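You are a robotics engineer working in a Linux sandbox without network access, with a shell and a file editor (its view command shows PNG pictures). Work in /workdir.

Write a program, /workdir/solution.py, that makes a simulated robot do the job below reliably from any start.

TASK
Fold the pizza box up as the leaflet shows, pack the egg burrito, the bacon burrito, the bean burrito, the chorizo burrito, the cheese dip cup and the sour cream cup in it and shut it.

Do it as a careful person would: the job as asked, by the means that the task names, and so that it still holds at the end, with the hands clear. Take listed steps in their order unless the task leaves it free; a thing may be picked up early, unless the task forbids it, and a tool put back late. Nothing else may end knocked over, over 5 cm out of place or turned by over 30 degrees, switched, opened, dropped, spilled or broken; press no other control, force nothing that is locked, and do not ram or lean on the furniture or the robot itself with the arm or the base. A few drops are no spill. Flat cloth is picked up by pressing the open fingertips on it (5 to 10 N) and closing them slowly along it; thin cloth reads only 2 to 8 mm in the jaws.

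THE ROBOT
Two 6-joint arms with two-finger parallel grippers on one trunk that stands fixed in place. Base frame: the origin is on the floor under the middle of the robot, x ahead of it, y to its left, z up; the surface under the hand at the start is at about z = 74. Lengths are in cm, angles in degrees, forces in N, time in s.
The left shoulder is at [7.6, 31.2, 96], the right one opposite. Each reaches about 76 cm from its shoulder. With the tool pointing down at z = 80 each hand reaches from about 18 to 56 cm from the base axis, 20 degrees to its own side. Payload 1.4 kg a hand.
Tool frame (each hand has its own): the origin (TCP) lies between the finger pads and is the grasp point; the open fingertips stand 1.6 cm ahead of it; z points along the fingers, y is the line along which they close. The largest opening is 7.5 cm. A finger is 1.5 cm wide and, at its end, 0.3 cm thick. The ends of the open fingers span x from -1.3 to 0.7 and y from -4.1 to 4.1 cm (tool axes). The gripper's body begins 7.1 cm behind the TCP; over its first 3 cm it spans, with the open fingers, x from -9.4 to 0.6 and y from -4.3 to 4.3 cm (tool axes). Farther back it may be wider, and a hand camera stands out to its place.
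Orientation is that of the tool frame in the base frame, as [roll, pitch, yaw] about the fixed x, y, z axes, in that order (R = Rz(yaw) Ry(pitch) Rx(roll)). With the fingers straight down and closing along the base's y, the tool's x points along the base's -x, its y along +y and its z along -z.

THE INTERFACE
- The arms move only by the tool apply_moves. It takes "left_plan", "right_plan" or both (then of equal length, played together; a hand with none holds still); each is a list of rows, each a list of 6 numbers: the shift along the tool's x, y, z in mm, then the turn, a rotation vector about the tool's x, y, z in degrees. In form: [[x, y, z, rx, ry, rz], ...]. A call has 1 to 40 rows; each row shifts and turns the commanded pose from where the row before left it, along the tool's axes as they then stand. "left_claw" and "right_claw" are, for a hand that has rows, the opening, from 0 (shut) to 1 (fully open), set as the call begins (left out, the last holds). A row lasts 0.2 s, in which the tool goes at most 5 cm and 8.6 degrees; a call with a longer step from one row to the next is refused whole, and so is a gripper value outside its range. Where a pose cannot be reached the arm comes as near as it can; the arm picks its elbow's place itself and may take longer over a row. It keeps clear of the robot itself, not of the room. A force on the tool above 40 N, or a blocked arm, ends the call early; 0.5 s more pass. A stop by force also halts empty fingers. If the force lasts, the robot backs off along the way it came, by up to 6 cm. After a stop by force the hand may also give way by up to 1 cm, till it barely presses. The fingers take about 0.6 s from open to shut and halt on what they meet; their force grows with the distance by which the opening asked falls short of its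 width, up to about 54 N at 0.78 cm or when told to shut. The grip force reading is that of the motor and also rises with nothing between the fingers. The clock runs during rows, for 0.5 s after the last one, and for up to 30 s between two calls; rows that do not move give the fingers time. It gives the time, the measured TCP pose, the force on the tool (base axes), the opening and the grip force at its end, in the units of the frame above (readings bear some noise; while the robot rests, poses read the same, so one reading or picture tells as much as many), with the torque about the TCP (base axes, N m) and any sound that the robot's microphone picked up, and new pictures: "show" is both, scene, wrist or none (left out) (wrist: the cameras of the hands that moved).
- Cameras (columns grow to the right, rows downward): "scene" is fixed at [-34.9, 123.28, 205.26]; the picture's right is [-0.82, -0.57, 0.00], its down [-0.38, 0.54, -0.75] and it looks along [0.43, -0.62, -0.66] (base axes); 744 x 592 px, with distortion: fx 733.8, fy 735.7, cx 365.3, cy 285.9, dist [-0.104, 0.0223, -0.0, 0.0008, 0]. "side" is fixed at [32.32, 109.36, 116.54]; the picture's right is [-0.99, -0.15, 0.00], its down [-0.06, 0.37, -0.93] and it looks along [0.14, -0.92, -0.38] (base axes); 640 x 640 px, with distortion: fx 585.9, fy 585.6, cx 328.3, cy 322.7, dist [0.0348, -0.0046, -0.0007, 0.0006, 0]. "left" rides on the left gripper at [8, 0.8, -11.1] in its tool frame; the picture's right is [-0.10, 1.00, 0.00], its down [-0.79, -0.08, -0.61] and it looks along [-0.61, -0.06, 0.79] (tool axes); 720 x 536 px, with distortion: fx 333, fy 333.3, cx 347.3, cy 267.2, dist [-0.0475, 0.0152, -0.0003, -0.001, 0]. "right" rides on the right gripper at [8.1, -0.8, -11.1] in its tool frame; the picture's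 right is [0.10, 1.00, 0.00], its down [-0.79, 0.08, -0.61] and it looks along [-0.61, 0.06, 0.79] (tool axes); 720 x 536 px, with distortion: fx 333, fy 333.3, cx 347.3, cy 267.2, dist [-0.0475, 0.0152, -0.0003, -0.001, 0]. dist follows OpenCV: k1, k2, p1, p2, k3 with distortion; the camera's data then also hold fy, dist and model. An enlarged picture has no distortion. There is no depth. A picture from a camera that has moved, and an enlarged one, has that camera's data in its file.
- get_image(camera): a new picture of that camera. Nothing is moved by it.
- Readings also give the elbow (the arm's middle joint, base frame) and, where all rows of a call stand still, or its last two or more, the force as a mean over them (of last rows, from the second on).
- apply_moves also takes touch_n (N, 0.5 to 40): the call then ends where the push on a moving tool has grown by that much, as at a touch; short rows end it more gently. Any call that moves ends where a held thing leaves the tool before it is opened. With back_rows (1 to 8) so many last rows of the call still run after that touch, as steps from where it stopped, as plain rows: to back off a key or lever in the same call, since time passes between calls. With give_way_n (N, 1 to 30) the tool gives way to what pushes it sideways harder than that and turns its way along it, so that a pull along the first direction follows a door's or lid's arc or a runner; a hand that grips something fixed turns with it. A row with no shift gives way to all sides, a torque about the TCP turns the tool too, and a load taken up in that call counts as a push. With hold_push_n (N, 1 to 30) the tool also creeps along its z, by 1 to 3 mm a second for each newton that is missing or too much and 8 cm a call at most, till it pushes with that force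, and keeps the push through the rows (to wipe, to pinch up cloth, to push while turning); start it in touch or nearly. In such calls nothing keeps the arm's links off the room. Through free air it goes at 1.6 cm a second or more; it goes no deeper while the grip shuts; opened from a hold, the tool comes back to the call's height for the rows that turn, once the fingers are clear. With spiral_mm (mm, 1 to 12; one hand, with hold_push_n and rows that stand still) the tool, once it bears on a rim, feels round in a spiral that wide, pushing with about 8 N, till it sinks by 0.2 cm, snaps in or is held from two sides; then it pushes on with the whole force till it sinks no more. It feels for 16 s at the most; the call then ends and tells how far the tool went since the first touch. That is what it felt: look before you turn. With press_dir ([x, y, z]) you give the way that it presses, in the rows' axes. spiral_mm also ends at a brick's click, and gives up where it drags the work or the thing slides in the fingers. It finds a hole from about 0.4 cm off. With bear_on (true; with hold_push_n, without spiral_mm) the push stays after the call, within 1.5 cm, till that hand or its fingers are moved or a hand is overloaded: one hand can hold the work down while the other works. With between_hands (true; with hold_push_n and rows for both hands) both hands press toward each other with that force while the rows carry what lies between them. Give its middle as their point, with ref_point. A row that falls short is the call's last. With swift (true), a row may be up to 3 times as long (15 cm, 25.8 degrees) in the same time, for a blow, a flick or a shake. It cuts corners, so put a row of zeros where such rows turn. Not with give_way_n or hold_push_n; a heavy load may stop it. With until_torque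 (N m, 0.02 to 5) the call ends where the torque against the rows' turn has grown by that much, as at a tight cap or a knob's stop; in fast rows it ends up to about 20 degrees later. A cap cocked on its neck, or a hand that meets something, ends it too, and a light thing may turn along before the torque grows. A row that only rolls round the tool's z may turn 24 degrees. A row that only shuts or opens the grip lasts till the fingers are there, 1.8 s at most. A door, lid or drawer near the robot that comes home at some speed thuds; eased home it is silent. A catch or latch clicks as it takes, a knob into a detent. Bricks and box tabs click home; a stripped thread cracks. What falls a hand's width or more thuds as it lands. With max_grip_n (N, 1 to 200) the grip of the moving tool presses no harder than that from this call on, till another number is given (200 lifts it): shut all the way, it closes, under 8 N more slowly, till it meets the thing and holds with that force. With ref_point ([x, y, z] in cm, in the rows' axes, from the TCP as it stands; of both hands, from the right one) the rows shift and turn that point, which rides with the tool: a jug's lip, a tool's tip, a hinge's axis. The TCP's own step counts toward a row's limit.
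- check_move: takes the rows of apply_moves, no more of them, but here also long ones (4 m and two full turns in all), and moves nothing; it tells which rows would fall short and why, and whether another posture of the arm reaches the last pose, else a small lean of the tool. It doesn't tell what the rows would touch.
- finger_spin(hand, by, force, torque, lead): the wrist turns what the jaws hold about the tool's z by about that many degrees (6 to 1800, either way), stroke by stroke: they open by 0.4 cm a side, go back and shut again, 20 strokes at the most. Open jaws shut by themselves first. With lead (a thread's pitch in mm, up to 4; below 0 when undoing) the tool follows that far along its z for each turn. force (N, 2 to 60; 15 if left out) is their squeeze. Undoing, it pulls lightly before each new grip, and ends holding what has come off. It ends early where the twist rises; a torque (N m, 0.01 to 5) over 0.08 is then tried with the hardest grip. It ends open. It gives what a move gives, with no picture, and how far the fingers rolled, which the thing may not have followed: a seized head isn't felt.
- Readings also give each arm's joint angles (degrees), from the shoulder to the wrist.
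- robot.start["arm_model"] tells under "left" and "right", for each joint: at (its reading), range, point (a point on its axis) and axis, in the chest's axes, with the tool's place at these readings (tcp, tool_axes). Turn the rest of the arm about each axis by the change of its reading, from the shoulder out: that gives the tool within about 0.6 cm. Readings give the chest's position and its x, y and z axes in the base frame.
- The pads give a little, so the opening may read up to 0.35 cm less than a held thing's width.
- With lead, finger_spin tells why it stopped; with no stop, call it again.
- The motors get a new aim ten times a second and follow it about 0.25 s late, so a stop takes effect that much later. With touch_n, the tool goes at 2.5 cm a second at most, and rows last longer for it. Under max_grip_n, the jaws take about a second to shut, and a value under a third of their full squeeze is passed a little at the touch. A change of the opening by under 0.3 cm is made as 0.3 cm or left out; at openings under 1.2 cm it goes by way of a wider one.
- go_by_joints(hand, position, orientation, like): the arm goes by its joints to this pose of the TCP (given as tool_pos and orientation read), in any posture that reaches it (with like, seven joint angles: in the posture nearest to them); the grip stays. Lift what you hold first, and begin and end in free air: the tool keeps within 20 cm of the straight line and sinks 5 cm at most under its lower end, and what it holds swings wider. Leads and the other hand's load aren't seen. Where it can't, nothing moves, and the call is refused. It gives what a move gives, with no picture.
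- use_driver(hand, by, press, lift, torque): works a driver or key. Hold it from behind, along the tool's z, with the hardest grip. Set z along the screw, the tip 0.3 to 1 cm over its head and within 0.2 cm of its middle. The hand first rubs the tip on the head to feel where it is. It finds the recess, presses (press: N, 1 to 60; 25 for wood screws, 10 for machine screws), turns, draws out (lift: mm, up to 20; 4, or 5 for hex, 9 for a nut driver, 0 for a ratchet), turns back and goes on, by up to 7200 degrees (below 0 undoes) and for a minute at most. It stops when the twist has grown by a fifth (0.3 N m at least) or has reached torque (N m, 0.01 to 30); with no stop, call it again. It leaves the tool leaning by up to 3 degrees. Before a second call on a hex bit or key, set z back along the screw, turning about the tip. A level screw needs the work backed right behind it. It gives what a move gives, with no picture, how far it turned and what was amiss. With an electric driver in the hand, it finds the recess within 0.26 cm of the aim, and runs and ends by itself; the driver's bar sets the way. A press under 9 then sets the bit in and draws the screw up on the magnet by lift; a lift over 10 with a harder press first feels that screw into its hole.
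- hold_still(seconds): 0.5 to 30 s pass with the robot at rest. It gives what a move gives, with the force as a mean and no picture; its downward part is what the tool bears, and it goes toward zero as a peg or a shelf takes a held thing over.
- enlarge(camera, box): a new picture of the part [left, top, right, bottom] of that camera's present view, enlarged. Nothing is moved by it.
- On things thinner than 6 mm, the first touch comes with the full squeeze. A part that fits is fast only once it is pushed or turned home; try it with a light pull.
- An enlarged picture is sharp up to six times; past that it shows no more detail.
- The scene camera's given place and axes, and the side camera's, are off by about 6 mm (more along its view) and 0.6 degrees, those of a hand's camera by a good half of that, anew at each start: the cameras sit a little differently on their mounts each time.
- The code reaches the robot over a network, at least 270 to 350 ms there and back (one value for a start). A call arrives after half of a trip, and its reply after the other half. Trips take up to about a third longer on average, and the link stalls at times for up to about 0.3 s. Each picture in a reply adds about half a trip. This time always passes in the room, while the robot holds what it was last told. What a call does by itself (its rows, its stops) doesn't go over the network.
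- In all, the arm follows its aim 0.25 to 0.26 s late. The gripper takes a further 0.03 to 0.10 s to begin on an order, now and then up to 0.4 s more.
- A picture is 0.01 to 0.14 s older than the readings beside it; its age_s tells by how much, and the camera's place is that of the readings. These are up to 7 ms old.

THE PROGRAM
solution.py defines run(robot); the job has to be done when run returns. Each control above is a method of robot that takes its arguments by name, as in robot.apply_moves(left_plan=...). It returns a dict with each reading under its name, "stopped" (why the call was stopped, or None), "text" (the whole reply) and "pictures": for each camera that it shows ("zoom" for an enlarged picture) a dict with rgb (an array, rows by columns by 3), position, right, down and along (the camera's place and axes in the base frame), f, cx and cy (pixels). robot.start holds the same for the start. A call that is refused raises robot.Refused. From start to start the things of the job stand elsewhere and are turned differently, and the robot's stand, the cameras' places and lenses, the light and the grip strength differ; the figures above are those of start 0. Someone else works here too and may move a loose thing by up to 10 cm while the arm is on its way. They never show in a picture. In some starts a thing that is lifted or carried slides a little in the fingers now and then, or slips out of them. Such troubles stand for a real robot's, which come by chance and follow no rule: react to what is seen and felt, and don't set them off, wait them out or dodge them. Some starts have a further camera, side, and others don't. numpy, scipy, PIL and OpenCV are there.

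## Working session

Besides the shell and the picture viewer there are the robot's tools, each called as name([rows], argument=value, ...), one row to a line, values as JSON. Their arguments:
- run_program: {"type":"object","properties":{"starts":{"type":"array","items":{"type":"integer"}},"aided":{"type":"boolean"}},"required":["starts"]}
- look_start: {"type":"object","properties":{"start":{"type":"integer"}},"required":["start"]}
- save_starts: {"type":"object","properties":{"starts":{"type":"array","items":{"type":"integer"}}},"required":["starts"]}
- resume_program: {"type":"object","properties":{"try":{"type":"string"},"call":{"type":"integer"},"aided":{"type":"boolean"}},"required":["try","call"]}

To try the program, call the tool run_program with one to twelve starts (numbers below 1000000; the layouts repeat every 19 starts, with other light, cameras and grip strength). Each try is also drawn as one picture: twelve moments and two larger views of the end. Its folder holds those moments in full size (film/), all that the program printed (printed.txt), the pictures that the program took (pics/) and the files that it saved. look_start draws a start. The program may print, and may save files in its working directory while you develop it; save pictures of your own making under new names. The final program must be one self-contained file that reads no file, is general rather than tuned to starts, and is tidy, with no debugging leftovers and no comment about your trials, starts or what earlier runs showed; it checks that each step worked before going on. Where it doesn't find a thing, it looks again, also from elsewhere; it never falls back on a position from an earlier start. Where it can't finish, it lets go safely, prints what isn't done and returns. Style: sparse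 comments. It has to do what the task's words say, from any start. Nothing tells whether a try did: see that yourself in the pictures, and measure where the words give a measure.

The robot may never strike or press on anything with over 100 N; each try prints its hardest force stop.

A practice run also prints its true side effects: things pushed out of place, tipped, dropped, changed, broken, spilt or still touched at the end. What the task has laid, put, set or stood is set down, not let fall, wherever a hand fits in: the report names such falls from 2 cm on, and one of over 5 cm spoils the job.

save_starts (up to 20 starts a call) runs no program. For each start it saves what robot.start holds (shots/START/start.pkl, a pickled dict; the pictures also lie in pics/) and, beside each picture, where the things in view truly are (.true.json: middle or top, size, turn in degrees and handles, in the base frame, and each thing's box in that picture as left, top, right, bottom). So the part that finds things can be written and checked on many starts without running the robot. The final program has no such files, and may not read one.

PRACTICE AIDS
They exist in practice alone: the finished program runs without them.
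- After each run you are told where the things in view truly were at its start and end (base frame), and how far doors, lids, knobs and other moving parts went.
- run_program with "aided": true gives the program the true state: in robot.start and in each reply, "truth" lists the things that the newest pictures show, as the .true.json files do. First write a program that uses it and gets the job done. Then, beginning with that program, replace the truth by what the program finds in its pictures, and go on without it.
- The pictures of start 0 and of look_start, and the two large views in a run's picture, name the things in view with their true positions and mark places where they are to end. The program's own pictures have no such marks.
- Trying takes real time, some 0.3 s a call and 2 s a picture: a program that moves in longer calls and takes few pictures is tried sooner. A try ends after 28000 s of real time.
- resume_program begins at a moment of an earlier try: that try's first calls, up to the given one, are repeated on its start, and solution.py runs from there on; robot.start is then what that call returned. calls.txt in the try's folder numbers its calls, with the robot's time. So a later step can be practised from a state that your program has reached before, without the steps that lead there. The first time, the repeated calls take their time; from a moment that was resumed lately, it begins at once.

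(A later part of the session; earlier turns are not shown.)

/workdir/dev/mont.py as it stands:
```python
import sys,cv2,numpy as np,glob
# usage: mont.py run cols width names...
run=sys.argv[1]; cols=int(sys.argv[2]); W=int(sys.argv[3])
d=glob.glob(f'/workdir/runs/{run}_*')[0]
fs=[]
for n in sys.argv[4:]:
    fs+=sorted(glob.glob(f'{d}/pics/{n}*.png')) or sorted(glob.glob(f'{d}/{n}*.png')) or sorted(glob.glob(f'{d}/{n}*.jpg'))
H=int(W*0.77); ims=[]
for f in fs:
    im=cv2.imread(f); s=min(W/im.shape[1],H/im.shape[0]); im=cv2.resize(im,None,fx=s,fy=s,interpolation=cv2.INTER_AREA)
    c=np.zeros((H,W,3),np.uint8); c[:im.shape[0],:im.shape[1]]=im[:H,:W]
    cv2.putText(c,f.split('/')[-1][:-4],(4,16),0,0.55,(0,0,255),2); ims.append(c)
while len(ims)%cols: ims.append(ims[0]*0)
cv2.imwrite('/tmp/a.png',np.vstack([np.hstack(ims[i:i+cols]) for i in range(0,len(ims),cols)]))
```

resume_program(try="058_start10", call=208, aided=true)

```text
start 10: the program ran to its end; ended at 488 s after 60 calls; force stops 0; side effects: none; picture: runs/061_start10/film.png
truly, at the start (base frame, cm): pizza box middle [39.1, -0.7, 74.1], turned 25.0 degrees; egg burrito middle [30.6, -44.4, 75.8], turned -110.0 degrees; pizza box inside top [39.0, -0.6, 74.3], turned 25.0 degrees; bacon burrito middle [26.3, -29.7, 75.8], turned 110.0 degrees; bean burrito middle [58.6, -35.5, 75.8], turned 59.0 degrees; chorizo burrito middle [43.3, -40.5, 75.8], turned 118.0 degrees; cheese dip cup middle [61.8, 28.2, 75.7], turned -179.0 degrees; sour cream cup middle [72.3, 32.2, 75.7], turned -144.0 degrees; pizza box right lid wing middle [38.5, 28.5, 74.1], turned to 0.0 degrees (shut 90.0, open 0.0); pizza box lid flap middle [22.6, 34.4, 74.1], turned to 0.0 degrees (shut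 90.0, open 0.0); pizza box lid middle [27.9, 23.1, 74.1], turned to 0.0 degrees (shut 90.0, open 0.0); pizza box right back ear middle [45.2, 16.7, 74.1], turned to 0.0 degrees (shut 90.0, open 0.0); pizza box left lid wing middle [17.0, 18.4, 74.1], turned to 0.0 degrees (shut 90.0, open 0.0); pizza box back wall middle [33.4, 11.4, 74.1], turned to -0.0 degrees (shut 90.0, open 0.0); peg tin middle [38.0, -94.0, 76.2], turned -90.0 degrees; pizza box left front ear middle [33.1, -18.2, 74.1], turned to -0.0 degrees (shut 90.0, open 0.0)
truly, at the end (base frame, cm): pizza box middle [37.1, -7.7, 74.2], turned 10.0 degrees; egg burrito middle [30.6, -44.4, 75.8], turned -110.0 degrees; pizza box inside top [37.1, -7.6, 74.3], turned 10.0 degrees; bacon burrito middle [26.3, -29.7, 75.8], turned 110.0 degrees; bean burrito middle [58.6, -35.5, 75.8], turned 59.0 degrees; chorizo burrito middle [43.3, -40.5, 75.8], turned 118.0 degrees; cheese dip cup middle [61.8, 28.2, 75.7], turned -179.0 degrees; sour cream cup middle [72.3, 32.2, 75.7], turned -144.0 degrees; pizza box wall top middle [38.9, -17.9, 79.6], turned to 94.1 degrees (shut 90.0, open 0.0); pizza box inner wall middle [38.9, -17.6, 76.9], turned to 85.2 degrees (shut 90.0, open 0.0); pizza box front wall middle [39.0, -18.3, 76.9], turned to 89.5 degrees (shut 90.0, open 0.0); pizza box right front ear middle [46.1, -16.7, 76.9], turned to 89.6 degrees (shut 90.0, open 0.0); pizza box lid flap middle [30.5, 30.5, 74.2], turned to 0.0 degrees (shut 90.0, open 0.0); pizza box left side middle [27.1, -9.5, 76.9], turned to 89.7 degrees (shut 90.0, open 0.0); pizza box right side middle [47.2, -6.0, 76.9], turned to 89.7 degrees (shut 90.0, open 0.0); pizza box right lid wing middle [44.3, 20.6, 74.2], turned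 to 0.5 degrees (shut 90.0, open 0.0)
truly, parts that move: pizza box right lid wing turns from 90 (shut) to 0 (open) degrees: 0 at the start, 0 to 0.5 on the way, 0.5 at the end; pizza box lid flap turns from 90 (shut) to 0 (open) degrees: 0 at the start, 0 to 0 on the way, 0 at the end; pizza box lid turns from 90 (shut) to 0 (open) degrees: 0 at the start, 0 to 0.1 on the way, -0 at the end; pizza box right back ear turns from 90 (shut) to 0 (open) degrees: 0 at the start, 0 to 1.4 on the way, 1.3 at the end; pizza box left lid wing turns from 90 (shut) to 0 (open) degrees: 0 at the start, 0 to 0.3 on the way, 0.3 at the end; pizza box back wall turns from 90 (shut) to 0 (open) degrees: -0 at the start, -0.2 to -0 on the way, -0 at the end; pizza box left front ear turns from 90 (shut) to 0 (open) degrees: -0 at the start, -0 to -0 on the way, -0 at the end; pizza box wall top turns from 90 (shut) to 0 (open) degrees: 90.9 at the start, 89.4 to 94.7 on the way, 94.1 at the end
```

```bash
cd /workdir; cat > dev/lg.sh <<'EOF'
#!/bin/bash
d=$(ls -d /workdir/runs/* | tail -1); [ -n "$1" ] && d=$(ls -d /workdir/runs/$1* | tail -1)
echo $d; sed 's/\[ */[/g; s/  */ /g; s/:[0-9]*</</' $d/log.txt | grep -v "${2:-travel<}" | cut -c1-190
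EOF
dev/lg.sh 061; python3 dev/mont.py 061 4 460 '*_left' '*_right' '*_scene'
```

```text
/workdir/runs/061_start10
resumed without state
 choose park l 2.5 z=[0.0, 0.0, -1.0] x=[-0.78, -0.62, 0.0]
 choose grip_wall r 2.5 z=[0.0, 0.0, -1.0] x=[-0.96, -0.28, 0.0]
#6 grip_wall<shift_tray:739 r tip=[0.3 -10.3 2. ] F=[0.1 -0.1 -0.3] w=4.01 g=0
#7 grip_wall<shift_tray:739 r tip=[0.1 -10.3 1.8] F=[0.1 -0.3 1. ] w=0.88 g=37
#8 shift_tray<run:9 r tip=[-1.7 -14.4 1.8] F=[0.2 -0.2 0.4] w=0.88 g=37
#9 lift_off<shift_tray:742 r tip=[-0. -10.4 1.8] F=[0.1 0. 0.2] w=0.88 g=37
#10 set_grip<lift_off:716 r tip=[-0. -10.4 1.7] F=[0.1 0. 0.3] w=3.98 g=0
#11 lift_off<shift_tray:742 r tip=[0.1 -10.3 7.8] F=[-0.2 -0.2 0. ] w=3.98 g=0
 choose ear_sweep l 1.9 z=[-0.12, 0.07, -0.99] x=[-0.5, -0.87, -0.0]
 choose ear_sweep l 2.1 z=[0.12, -0.07, -0.99] x=[-0.26, -0.96, 0.04]
 choose ear_sweep r 2.5 z=[-0.0, -0.0, -1.0] x=[-0.0, -1.0, -0.0]
 choose ear_sweep r 1.1 z=[0.46, 0.26, -0.85] x=[0.07, -0.96, -0.26]
 choose park l 2.5 z=[0.0, 0.0, -1.0] x=[-0.78, -0.62, 0.0]
 choose press r 1.6 z=[0.0, 0.41, -0.91] x=[-0.87, 0.46, 0.2]
#15 press<back_ears:763 r tip=[5.8 -5.4 2.3] F=[1. 2.2 -18.7] w=0.00 g=42
 choose ear_sweep l 1.9 z=[-0.14, 0.0, -0.99] x=[-0.5, -0.87, 0.07]
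#18 settle<back_ears:768 l tip=[-13.5 13.9 3.4] F=[0.1 0.2 0.7] w=0.00 g=37
#19 settle<back_ears:768 l tip=[-13. 13.5 3.6] F=[0.3 0.4 1.2] w=0.00 g=37
#20 settle<back_ears:768 l tip=[-13.3 13.9 3.3] F=[0.4 0.5 2. ] w=0.00 g=37
#21 settle<back_ears:768 l tip=[-12.9 13.5 3.7] F=[0.4 0.4 1.2] w=0.00 g=37
#22 back_ears<run:10 l tip=[-9.1 7. 3.5] F=[-0.2 -0.7 0.3] w=0.00 g=37
#24 back_ears<run:10 l tip=[-6.9 12.9 3.4] F=[0.2 0.2 0.7] w=0.00 g=37
#25 lift_off<back_ears:774 l tip=[-7.2 13. 3.2] F=[0.1 0.3 0.9] w=0.00 g=37
#26 lift_off<back_ears:774 l tip=[-6.9 12.9 9.5] F=[-0.1 -0.1 -0.5] w=0.00 g=37
 choose ear_sweep l 2.1 z=[0.07, -0.12, -0.99] x=[-0.26, -0.96, 0.1]
#30 settle<back_ears:768 l tip=[12.1 14. 3.5] F=[0. -0.2 -0.3] w=0.00 g=37
#31 settle<back_ears:768 l tip=[12.6 13.8 3.6] F=[0.1 -0.1 -0.2] w=0.00 g=37
#32 settle<back_ears:768 l tip=[11.9 13.8 3. ] F=[0.1 0.4 1.3] w=0.00 g=37
#33 settle<back_ears:768 l tip=[12.3 13.9 3.5] F=[0.1 0.3 1.1] w=0.00 g=37
#34 back_ears<run:10 l tip=[10. 6.5 4.3] F=[-0.2 -0.7 0.3] w=0.00 g=37
#36 back_ears<run:10 l tip=[6.7 12.3 3.5] F=[0. 0.4 0.1] w=0.00 g=37
#37 lift_off<back_ears:774 l tip=[6.6 12.2 3.5] F=[0.1 0.4 0.2] w=0.00 g=37
#38 lift_off<back_ears:774 l tip=[6.6 12.4 9.3] F=[-0. 0.2 0.2] w=0.00 g=37
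#40 lift_off<back_ears:777 r tip=[6.2 -5.2 2.6] F=[0.5 -0. -1.3] w=0.00 g=42
#41 lift_off<back_ears:777 r tip=[6.1 -5.2 8.1] F=[0.5 -0.8 0.2] w=0.00 g=42
 choose raise_lid l 1.6 z=[0.41, -0.81, -0.42] x=[-0.89, -0.45, 0.0]
 choose park l 2.5 z=[0.0, 0.0, -1.0] x=[-0.78, -0.62, 0.0]
 choose grip_wall r 2.5 z=[0.0, 0.0, -1.0] x=[-1.0, 0.05, 0.0]
#44 grip_wall<raise_lid:800 r tip=[0. -10.4 5.4] F=[1.2 2.5 -17.3] w=4.01 g=0
#45 grip_wall<raise_lid:800 r tip=[-0.1 -11.8 5.4] F=[0.5 4.3 -18.2] w=0.00 g=6
#47 raise_lid<run:11 r tip=[-0. -11.8 5.5] F=[1.7 7.9 -19.7] w=0.00 g=1
#49 raise_lid<run:11 l tip=[-0.2 38.1 5. ] F=[1.2 0. -0.3] w=0.00 g=37
#51 raise_lid<run:11 r tip=[-0.1 -11.7 5.3] F=[0.5 4.2 -25.9] w=0.00 g=0
#53 raise_lid<run:11 l tip=[-0.3 12. 27.3] F=[0.4 -1.1 -0.6] w=0.00 g=37
#55 raise_lid<run:11 l tip=[-0. 45.2 6.1] F=[-0.4 -0.2 0.1] w=0.00 g=37
#56 lift_off<raise_lid:813 r tip=[0. -12.1 5.7] F=[-0.2 0.8 -2.6] w=0.00 g=0
#57 set_grip<lift_off:716 r tip=[0.1 -12.1 5.7] F=[-0.2 0.8 -2.5] w=4.01 g=0
#58 lift_off<raise_lid:813 r tip=[0. -12.2 11.1] F=[-0.4 0.7 0.1] w=4.01 g=0
```

View /tmp/a.png

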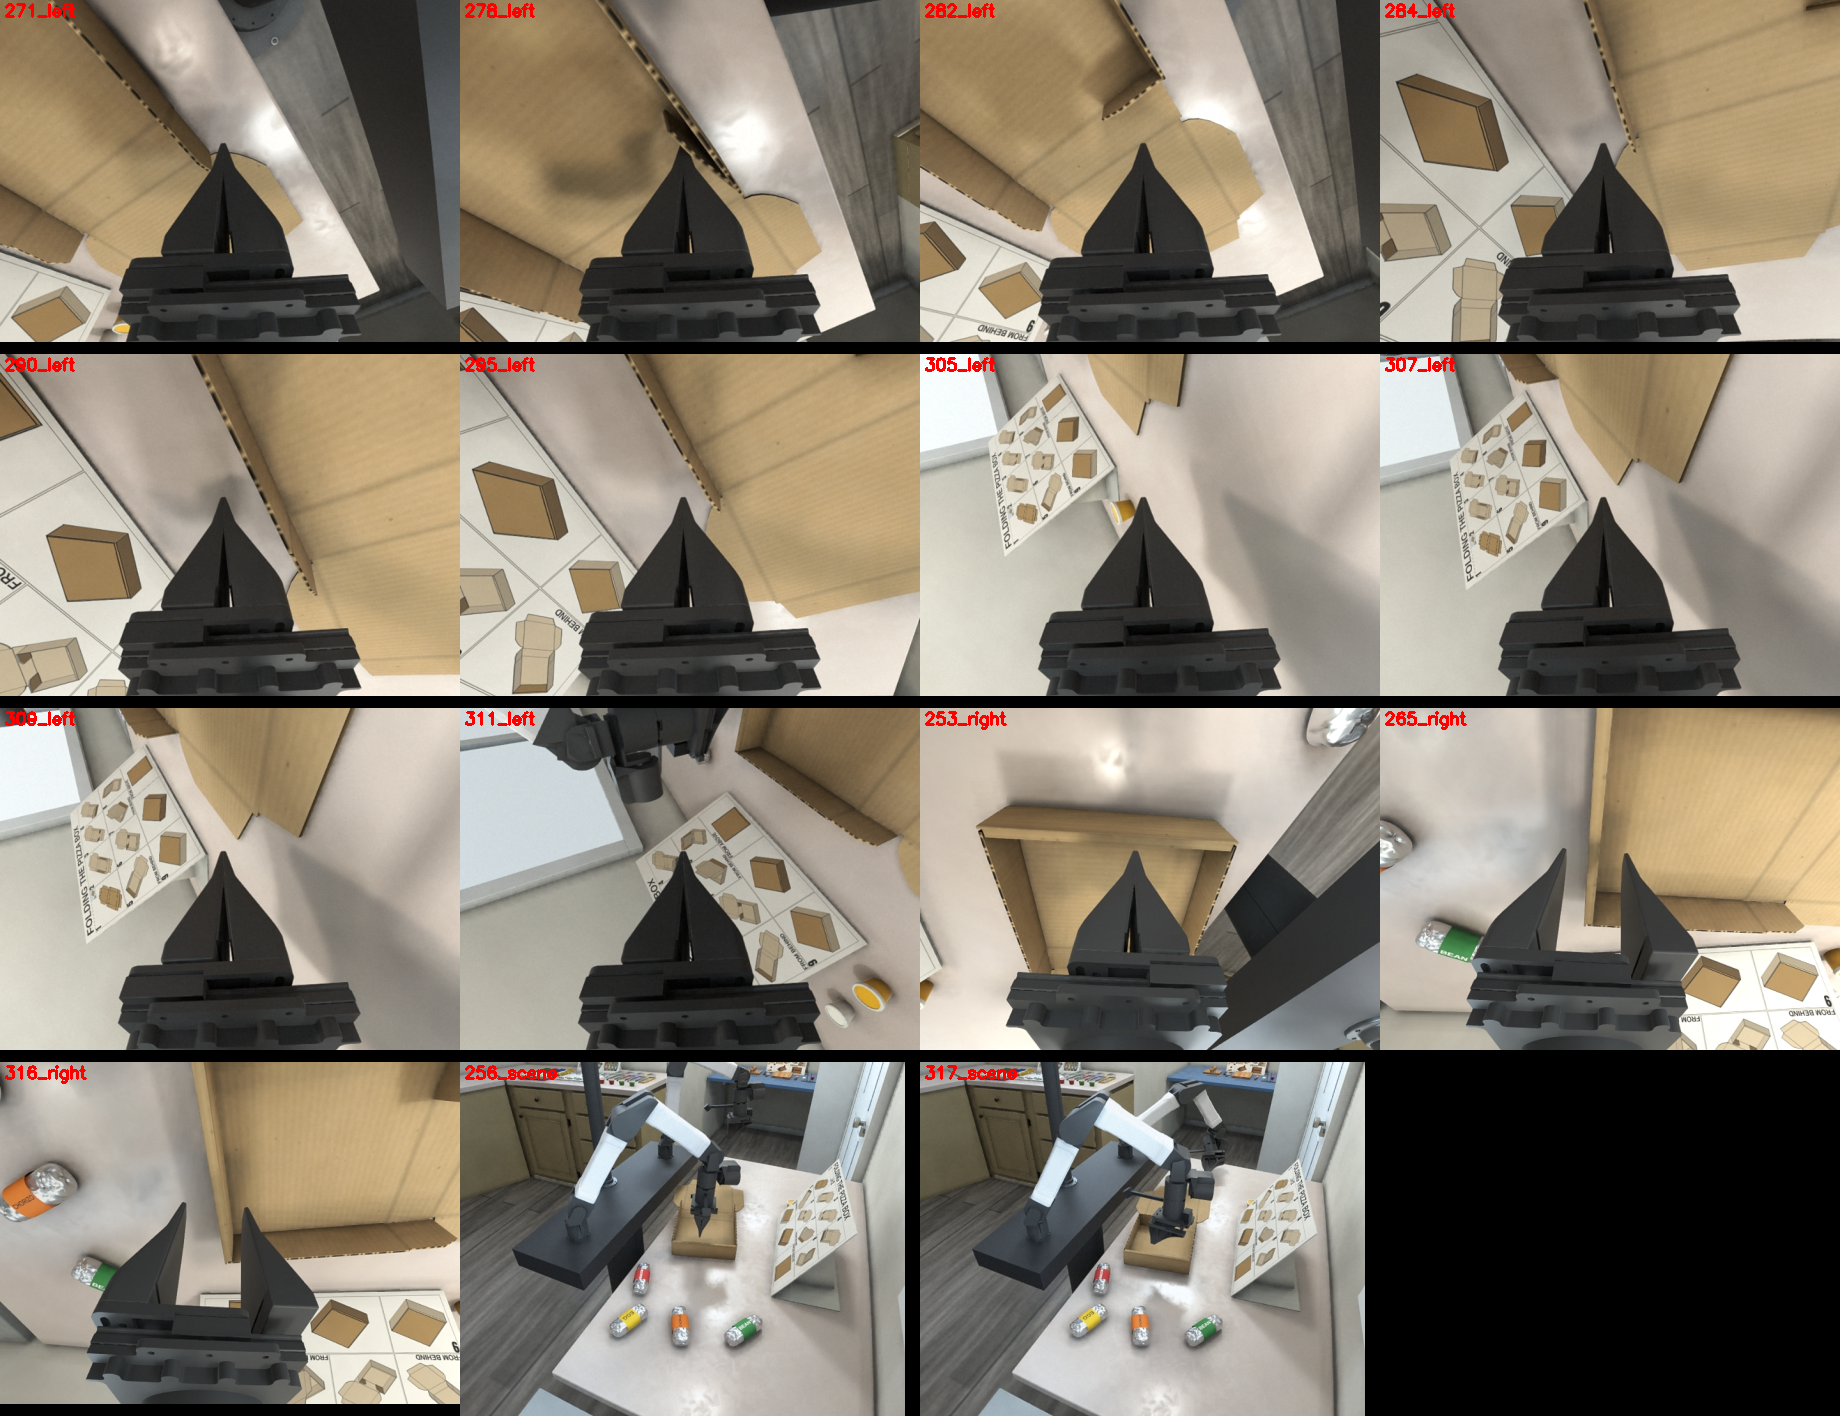

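```bash
cd /workdir; ls; wc -l dev/src/*.py dev/*.py; cat solution.py
```

```text
dev
log.txt
pics
runs
shots
solution.py
start0
   144 dev/src/1_geom.py
   168 dev/src/2_vision.py
   149 dev/src/3_arm.py
   192 dev/src/4_cell.py
     2 dev/src/5_eyes.py
   149 dev/src/6_fold.py
    81 dev/aid.py
    10 dev/chk.py
   814 dev/core.py
    30 dev/dry.py
    50 dev/fitc.py
    18 dev/fitk.py
    22 dev/kin.py
   211 dev/lib0.py
     2 dev/mk.py
    14 dev/mont.py
   282 dev/ops.py
    14 dev/rect.py
    20 dev/top.py
    33 dev/viz.py
  2405 total
import sys; sys.path.insert(0,'/workdir/dev')
from aid import *
class J(Aided,Folder): pass
def run(robot):
    s=J(robot); s.setup(10); s.look('scene')
    s.leaflet=(flat(61.2,-0.7,7)@pose(R=turn(V,-60))@pose((15.5,0,0)),np.array([15.5,21.3,.3]))
    for n,a in (('far side',90),('near side',90),('far front ear',90),('near front ear',90),('front',90),('top',90),('inner',90)): s.expect(n,a)
    s.park(s.left)
    s.shift_tray(s.right,(39,-6,-3)); s.look(s.right)
    s.back_ears()
    s.raise_lid(); s.look('scene')
```

```bash
cd /workdir; cat dev/src/1_geom.py dev/src/2_vision.py
```

```text
"""Fold the pizza box as the leaflet shows, pack four burritos and two cups, and shut it."""
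import math
import re
from collections import namedtuple

import cv2
import numpy as np
from scipy.optimize import least_squares
from scipy.spatial.transform import Rotation

TABLE = 74.0
U, V, UP = np.eye(3)
DOWN = np.diag([-1., 1., -1.])
TIP = np.array([-.3, 0., 1.6])
BURRITOS = ('egg burrito', 'bacon burrito', 'bean burrito', 'chorizo burrito')
CUPS = ('cheese dip cup', 'sour cream cup')
SIZES = {**{name: np.array([11.2, 4.2, 3.6]) for name in BURRITOS}, **{name: np.array([4.4, 4.4, 3.5]) for name in CUPS}}


class Failed(Exception):
    """A step did not work."""


# ---------------------------------------------------------------- geometry

def turn(axis, degrees):
    v = np.asarray(axis, float) * np.radians(degrees)[..., None]
    return Rotation.from_rotvec(v.reshape(-1, 3)).as_matrix().reshape(*v.shape[:-1], 3, 3)


def rotvec(R):
    return np.degrees(Rotation.from_matrix(R.reshape(-1, 3, 3)).as_rotvec()).reshape(*R.shape[:-2], 3)


def pose(p=(0, 0, 0), R=np.eye(3)):
    p = np.asarray(p, float)
    T = np.zeros((*np.broadcast_shapes(p.shape[:-1], R.shape[:-2]), 4, 4))
    T[..., :3, :3], T[..., :3, 3], T[..., 3, 3] = R, p, 1
    return T


def pos(T):
    return T[..., :3, 3]


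def rot(T):
    return T[..., :3, :3]


def spin(R, v):
    return (R @ np.asarray(v, float)[..., None])[..., 0]


def at(T, p):
    return spin(rot(T), p) + pos(T)


def inverse(T):
    R = np.swapaxes(rot(T), -1, -2)
    return pose(-spin(R, pos(T)), R)


def norm(v):
    return np.linalg.norm(v, axis=-1)


def unit(v):
    return v / np.maximum(norm(v), 1e-9)[..., None]


def touch(point, R, spot=TIP):
    """The tool pose that puts a spot of the tool on the point."""
    return pose(np.asarray(point, float) - spin(R, spot), R)


def blend(A, B, share):
    share = np.asarray(share, float)[..., None]
    change = rotvec(np.swapaxes(rot(A), -1, -2) @ rot(B))
    return pose(pos(A) + (pos(B) - pos(A)) * share, rot(A) @ turn(change * share, 1.))


def flat(x, y, yaw, z=TABLE):
    return pose((x, y, z), turn(UP, yaw))


def yaw_of(T):
    return math.degrees(math.atan2(T[1, 0], T[0, 0]))


def sin(degrees):
    return np.sin(np.radians(degrees))


def cos(degrees):
    return np.cos(np.radians(degrees))


def grid(*values):
    return [g.ravel().astype(float) for g in np.meshgrid(*values, indexing='ij')]


# ---------------------------------------------------------------- the blank

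def mirrored(half):
    return half + [(-x, y) for x, y in half[::-1]]


def flipped(outline):
    return [(-x, y) for x, y in outline[::-1]]


EAR = [(.35, 0), (5.45, 0), (5.45, 4.1), (4.4, 6.), (.35, 6.)]
WING = [(.45, 0), (19.8, 0), (18., 4.65), (5.8, 4.65), (4.1, 4), (2.55, 3), (1.4, 2), (.7, 1)]
# panel: parent, hinge point and heading on the parent, outline (along the hinge, outward)
PANELS = {
    'base': (None, (0, 0), 0, mirrored([(10.15, -10.66), (10.15, 10.66)])),
    'far side': ('base', (10.15, 0), -90, mirrored([(10.3, 0), (10.3, 5.55)])),
    'near side': ('base', (-10.15, 0), 90, mirrored([(10.3, 0), (10.3, 5.55)])),
    'far front ear': ('far side', (10.3, 0), -90, flipped(EAR)),
    'far back ear': ('far side', (-10.3, 0), 90, EAR),
    'near front ear': ('near side', (-10.3, 0), 90, EAR),
    'near back ear': ('near side', (10.3, 0), -90, flipped(EAR)),
    'front': ('base', (0, -10.66), 180, mirrored([(10.25, 0), (10.25, 5.48)])),
    'top': ('front', (0, 5.48), 0, mirrored([(10., 0), (10., .7)])),
    'inner': ('top', (0, .7), 0, mirrored([(9.9, 0), (9.7, 5.3)])),
    'back': ('base', (0, 10.66), 0, mirrored([(10.25, 0), (10.25, 5.5)])),
    'lid': ('back', (0, 5.5), 0, mirrored([(9.7, 0), (9.7, 20.3)])),
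    'far wing': ('lid', (9.7, 0), -90, flipped(WING)),
    'near wing': ('lid', (-9.7, 0), 90, WING),
    'flap': ('lid', (0, 20.3), 0, mirrored([(9.1, 0), (7.9, 4.75)])),
}
NAMES = list(PANELS)
CARD = .15
MOUNTS = np.array([flat(*hinge, heading, 0 if parent else CARD) for parent, hinge, heading, _ in PANELS.values()])
OUTLINES = [np.array(panel[3], float) for panel in PANELS.values()]


def panel_frames(angles):
    """The panels' frames in the box frame (u away from the robot, v toward the lid)."""
    frames = MOUNTS @ pose(R=turn(U, angles))
    for i, (parent, *_) in enumerate(PANELS.values()):
        if parent:
            frames[..., i, :, :] = frames[..., NAMES.index(parent), :, :] @ frames[..., i, :, :]
    return frames
# ---------------------------------------------------------------- pictures

class View:
    """A picture with its camera, whose pose errs about a pivot: the tool, or else the camera itself."""

    def __init__(self, picture, arm=None):
        axes = np.column_stack([picture['right'], picture['down'], picture['along']])
        self.pivot, self.mount = pose(picture['position'], Rotation.from_matrix(axes).as_matrix()), np.eye(4)
        if arm:
            self.reading = arm.reading
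            self.pivot, self.mount = arm.true(arm.reading), pose(arm.shift) @ inverse(arm.reading) @ self.pivot
        self.focus = np.array([picture['f'], picture.get('fy') or picture['f']])
        self.middle = np.array([picture['cx'], picture['cy']])
        dist = picture.get('dist')
        self.dist = np.zeros(5) if dist is None else np.asarray(dist, float)
        self.rgb = np.asarray(picture['rgb'])
        smooth = cv2.GaussianBlur(self.rgb.astype(np.float32), (0, 0), .9) + 4
        self.light = np.log(smooth.mean(2))
        self.warmth = np.log(smooth[..., 0] / smooth[..., 2])
        self.green = np.log(smooth[..., 1] ** 2 / (smooth[..., 0] * smooth[..., 2]))

    def camera(self, error=np.zeros(6)):
        return self.pivot @ small_pose(error) @ self.mount

    def pixels(self, p):
        """Where points in the camera's frame appear."""
        xy = np.clip(p[..., :2] / np.maximum(p[..., 2:], 1e-3), -1.6, 1.6)
        x, y, r2 = xy[..., 0], xy[..., 1], (xy ** 2).sum(-1)
        k1, k2, p1, p2, k3 = self.dist[:5]
        skew = np.stack([2 * p1 * x * y + p2 * (r2 + 2 * x * x), p1 * (r2 + 2 * y * y) + 2 * p2 * x * y], -1)
        return (xy * (1 + r2 * (k1 + r2 * (k2 + r2 * k3)))[..., None] + skew) * self.focus + self.middle

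    def rays(self, pixels):
        ray = np.concatenate([(pixels - self.middle) / self.focus, np.ones_like(pixels[..., :1], float)], -1)
        for _ in range(6):
            ray[..., :2] += (pixels - self.pixels(ray)) / self.focus
        return ray

    def inside(self, pixels, rim=3):
        return ((pixels > rim) & (pixels < np.array(self.light.shape[::-1]) - 1 - rim)).all(-1)

    @staticmethod
    def read(image, pixels):
        pixels = pixels.astype(np.float32)
        return cv2.remap(image, pixels[..., 0], pixels[..., 1], cv2.INTER_LINEAR, borderMode=cv2.BORDER_REPLICATE)


def small_pose(error):
    return pose(error[..., 3:], turn(error[..., :3], 1.))


def edge_samples(step=.45):
    panel, point, along = [], [], []
    for i, outline in enumerate(OUTLINES):
        for a, b in zip(outline, np.roll(outline, -1, 0)):
            count = max(1, round(norm(b - a) / step))
            for share in (np.arange(count) + .5) / count:
                panel.append(i)
                point.append([*(a + (b - a) * share), 0])
                along.append([*unit(b - a), 0])
    return np.array(panel), np.array(point), np.array(along)


EDGE_PANEL, EDGE_POINT, EDGE_ALONG = edge_samples()
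# A state is: the camera's error (6), the box's x, y, z, its tilts and yaw, and the panels' angles.
ERROR, PLACE, ANGLES = slice(0, 6), slice(6, 12), slice(12, None)


def box_pose(place):
    return pose(place[..., :3], turn(UP, place[..., 5]) @ turn(U, place[..., 3]) @ turn(V, place[..., 4]))


def frames_in_camera(view, state):
    box = inverse(view.camera(state[..., ERROR])) @ box_pose(state[..., PLACE])
    return box[..., None, :, :] @ panel_frames(state[..., ANGLES])


def card_depth(frames, rays):
    """How far along each ray from the camera it meets card, in lengths of the ray."""
    depth = np.full(len(rays), np.inf)
    for back, outline in zip(inverse(frames), OUTLINES):
        eye, way = pos(back), rays @ rot(back).T
        far = -eye[2] / np.where(abs(way[:, 2]) < 1e-9, 1e-9, way[:, 2])
        offset = (eye + way * far[:, None])[:, None, :2] - outline
        side = unit(np.roll(outline, -1, 0) - outline)
        within = (side[:, 0] * offset[..., 1] - side[:, 1] * offset[..., 0] > -.05).all(1)
        depth = np.where(within & (far > 0), np.minimum(depth, far), depth)
    return depth


def outline_in_view(view, frames):
    """The edge samples that stand against the background: panel, point on it, pixel and outward direction."""
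    own = frames[EDGE_PANEL]
    point = at(own, EDGE_POINT)
    across = unit(np.cross(spin(rot(own), EDGE_ALONG), point))
    across *= np.sign((across * spin(rot(own), np.cross(EDGE_ALONG, UP))).sum(1))[:, None]
    local = EDGE_POINT + UP * CARD * np.sign((across * own[:, :3, 2]).sum(1))[:, None]
    point = at(own, local)
    pixel = view.pixels(point)
    tangent = unit(view.pixels(point + .1 * spin(rot(own), EDGE_ALONG)) - pixel)
    normal = tangent[:, ::-1] * [1, -1]
    normal *= np.sign((normal * (view.pixels(point + .1 * across) - pixel)).sum(1))[:, None]
    free = np.isinf(card_depth(frames, point + .12 * across)) & np.isinf(card_depth(frames, point + .6 * across))
    keep = free & (point[:, 2] > 3) & view.inside(pixel)
    return EDGE_PANEL[keep], local[keep], pixel[keep], normal[keep]


def card_edges(view, pixel, normal, reach):
    """How much each place along the normals looks like the step from card to table, and whether it can be seen."""
    steps = np.arange(-reach - 2, reach + 3.)
    line = pixel[:, None] + normal[:, None] * steps[:, None]
    warmth, light = view.read(view.warmth, line), view.read(view.light, line)
    seen = view.inside(line[:, 4:]) & (light[:, 4:] > np.percentile(view.light[::8, ::8], 85) - .85)
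    return np.clip((warmth[:, :-4] - warmth[:, 4:] - .1) / .25, 0, 2) * seen, seen


Fit = namedtuple('Fit', 'state doubt agree disagree')


def fit_box(view, start, spread, widths=(24, 16, 11, 7, 5, 3.5, 2.5, 2, 1.6)):
    """The state near the start that lays the box's outline on the picture."""
    state, free = start.copy(), np.flatnonzero(spread)
    agree = disagree = 0
    normal_matrix = np.diag(spread[free] ** -2.)
    for width in widths:
        panel, local, pixel, normal = outline_in_view(view, frames_in_camera(view, state))
        if len(panel) < 10:
            break
        reach = int(width * 2.5) + 2
        steps = np.arange(-reach, reach + 1.)
        edge, seen = card_edges(view, pixel, normal, reach)
        peak = (edge ** .5 * np.exp(-.5 * (steps / width) ** 2)).argmax(1)
        near = edge ** 2 * (abs(steps - steps[peak, None]) <= 4)
        offset = near @ steps / (near.sum(1) + 1e-9)
        strength = np.minimum(np.sqrt(near.max(1)), 1)
        trials = np.tile(state, (len(free) + 1, 1))
        trials[np.arange(len(free)) + 1, free] += .02
        moved = view.pixels(at(frames_in_camera(view, trials)[:, panel], local))
        slope = ((moved[1:] - moved[0]) * normal).sum(-1).T / .02
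        change = np.zeros(len(free))
        for _ in range(5):
            miss = offset - slope @ change
            weight = strength / (1 + (miss / width) ** 2) ** 2 / (width * 1.5) ** 2
            normal_matrix = slope.T @ (slope * weight[:, None]) + np.diag(spread[free] ** -2.)
            change = np.linalg.solve(normal_matrix, slope.T @ (weight * offset) + (start - state)[free] / spread[free] ** 2)
        state[free] += change
        good = (strength > .3) & (abs(miss) < 2)
        agree, disagree = good.sum(), (~good & seen[:, reach]).sum()
    doubt = np.zeros((len(state), len(state)))
    doubt[np.ix_(free, free)] = np.linalg.inv(normal_matrix)
    return Fit(state, doubt, agree, disagree)


def mount_shift(view, opening):
    """How far a hand's camera sits from its given place, from the two fingertips seen against the table."""
    tips = np.array([(.5, side * (opening / 2 + .18), 1.6) for side in (-1, 1)])
    seen = []
    for x, y in view.pixels(at(inverse(view.mount), tips)).astype(int):
        patch = np.exp(view.light[y - 30:y + 40, x - 30:x + 30])
        ground, finger = np.median(patch[:12]), np.percentile(patch[-20:], 15)
        if finger > .6 * ground or patch[:12].min() < .75 * ground:
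            return None
        rows, columns = np.nonzero(patch < (ground + finger) / 2)
        seen.append((x - 30 + columns[rows < rows.min() + 4].mean(), y - 30 + rows.min() - .5))
    rays = unit(view.rays(np.array(seen)) @ rot(view.mount).T)
    sideways = np.eye(3) - rays[:, :, None] * rays[:, None]
    shift = np.linalg.solve(sideways.sum(0) + .005 * np.eye(3), spin(sideways, tips - pos(view.mount)).sum(0))
    return shift if norm(shift) < 1.6 else None
```

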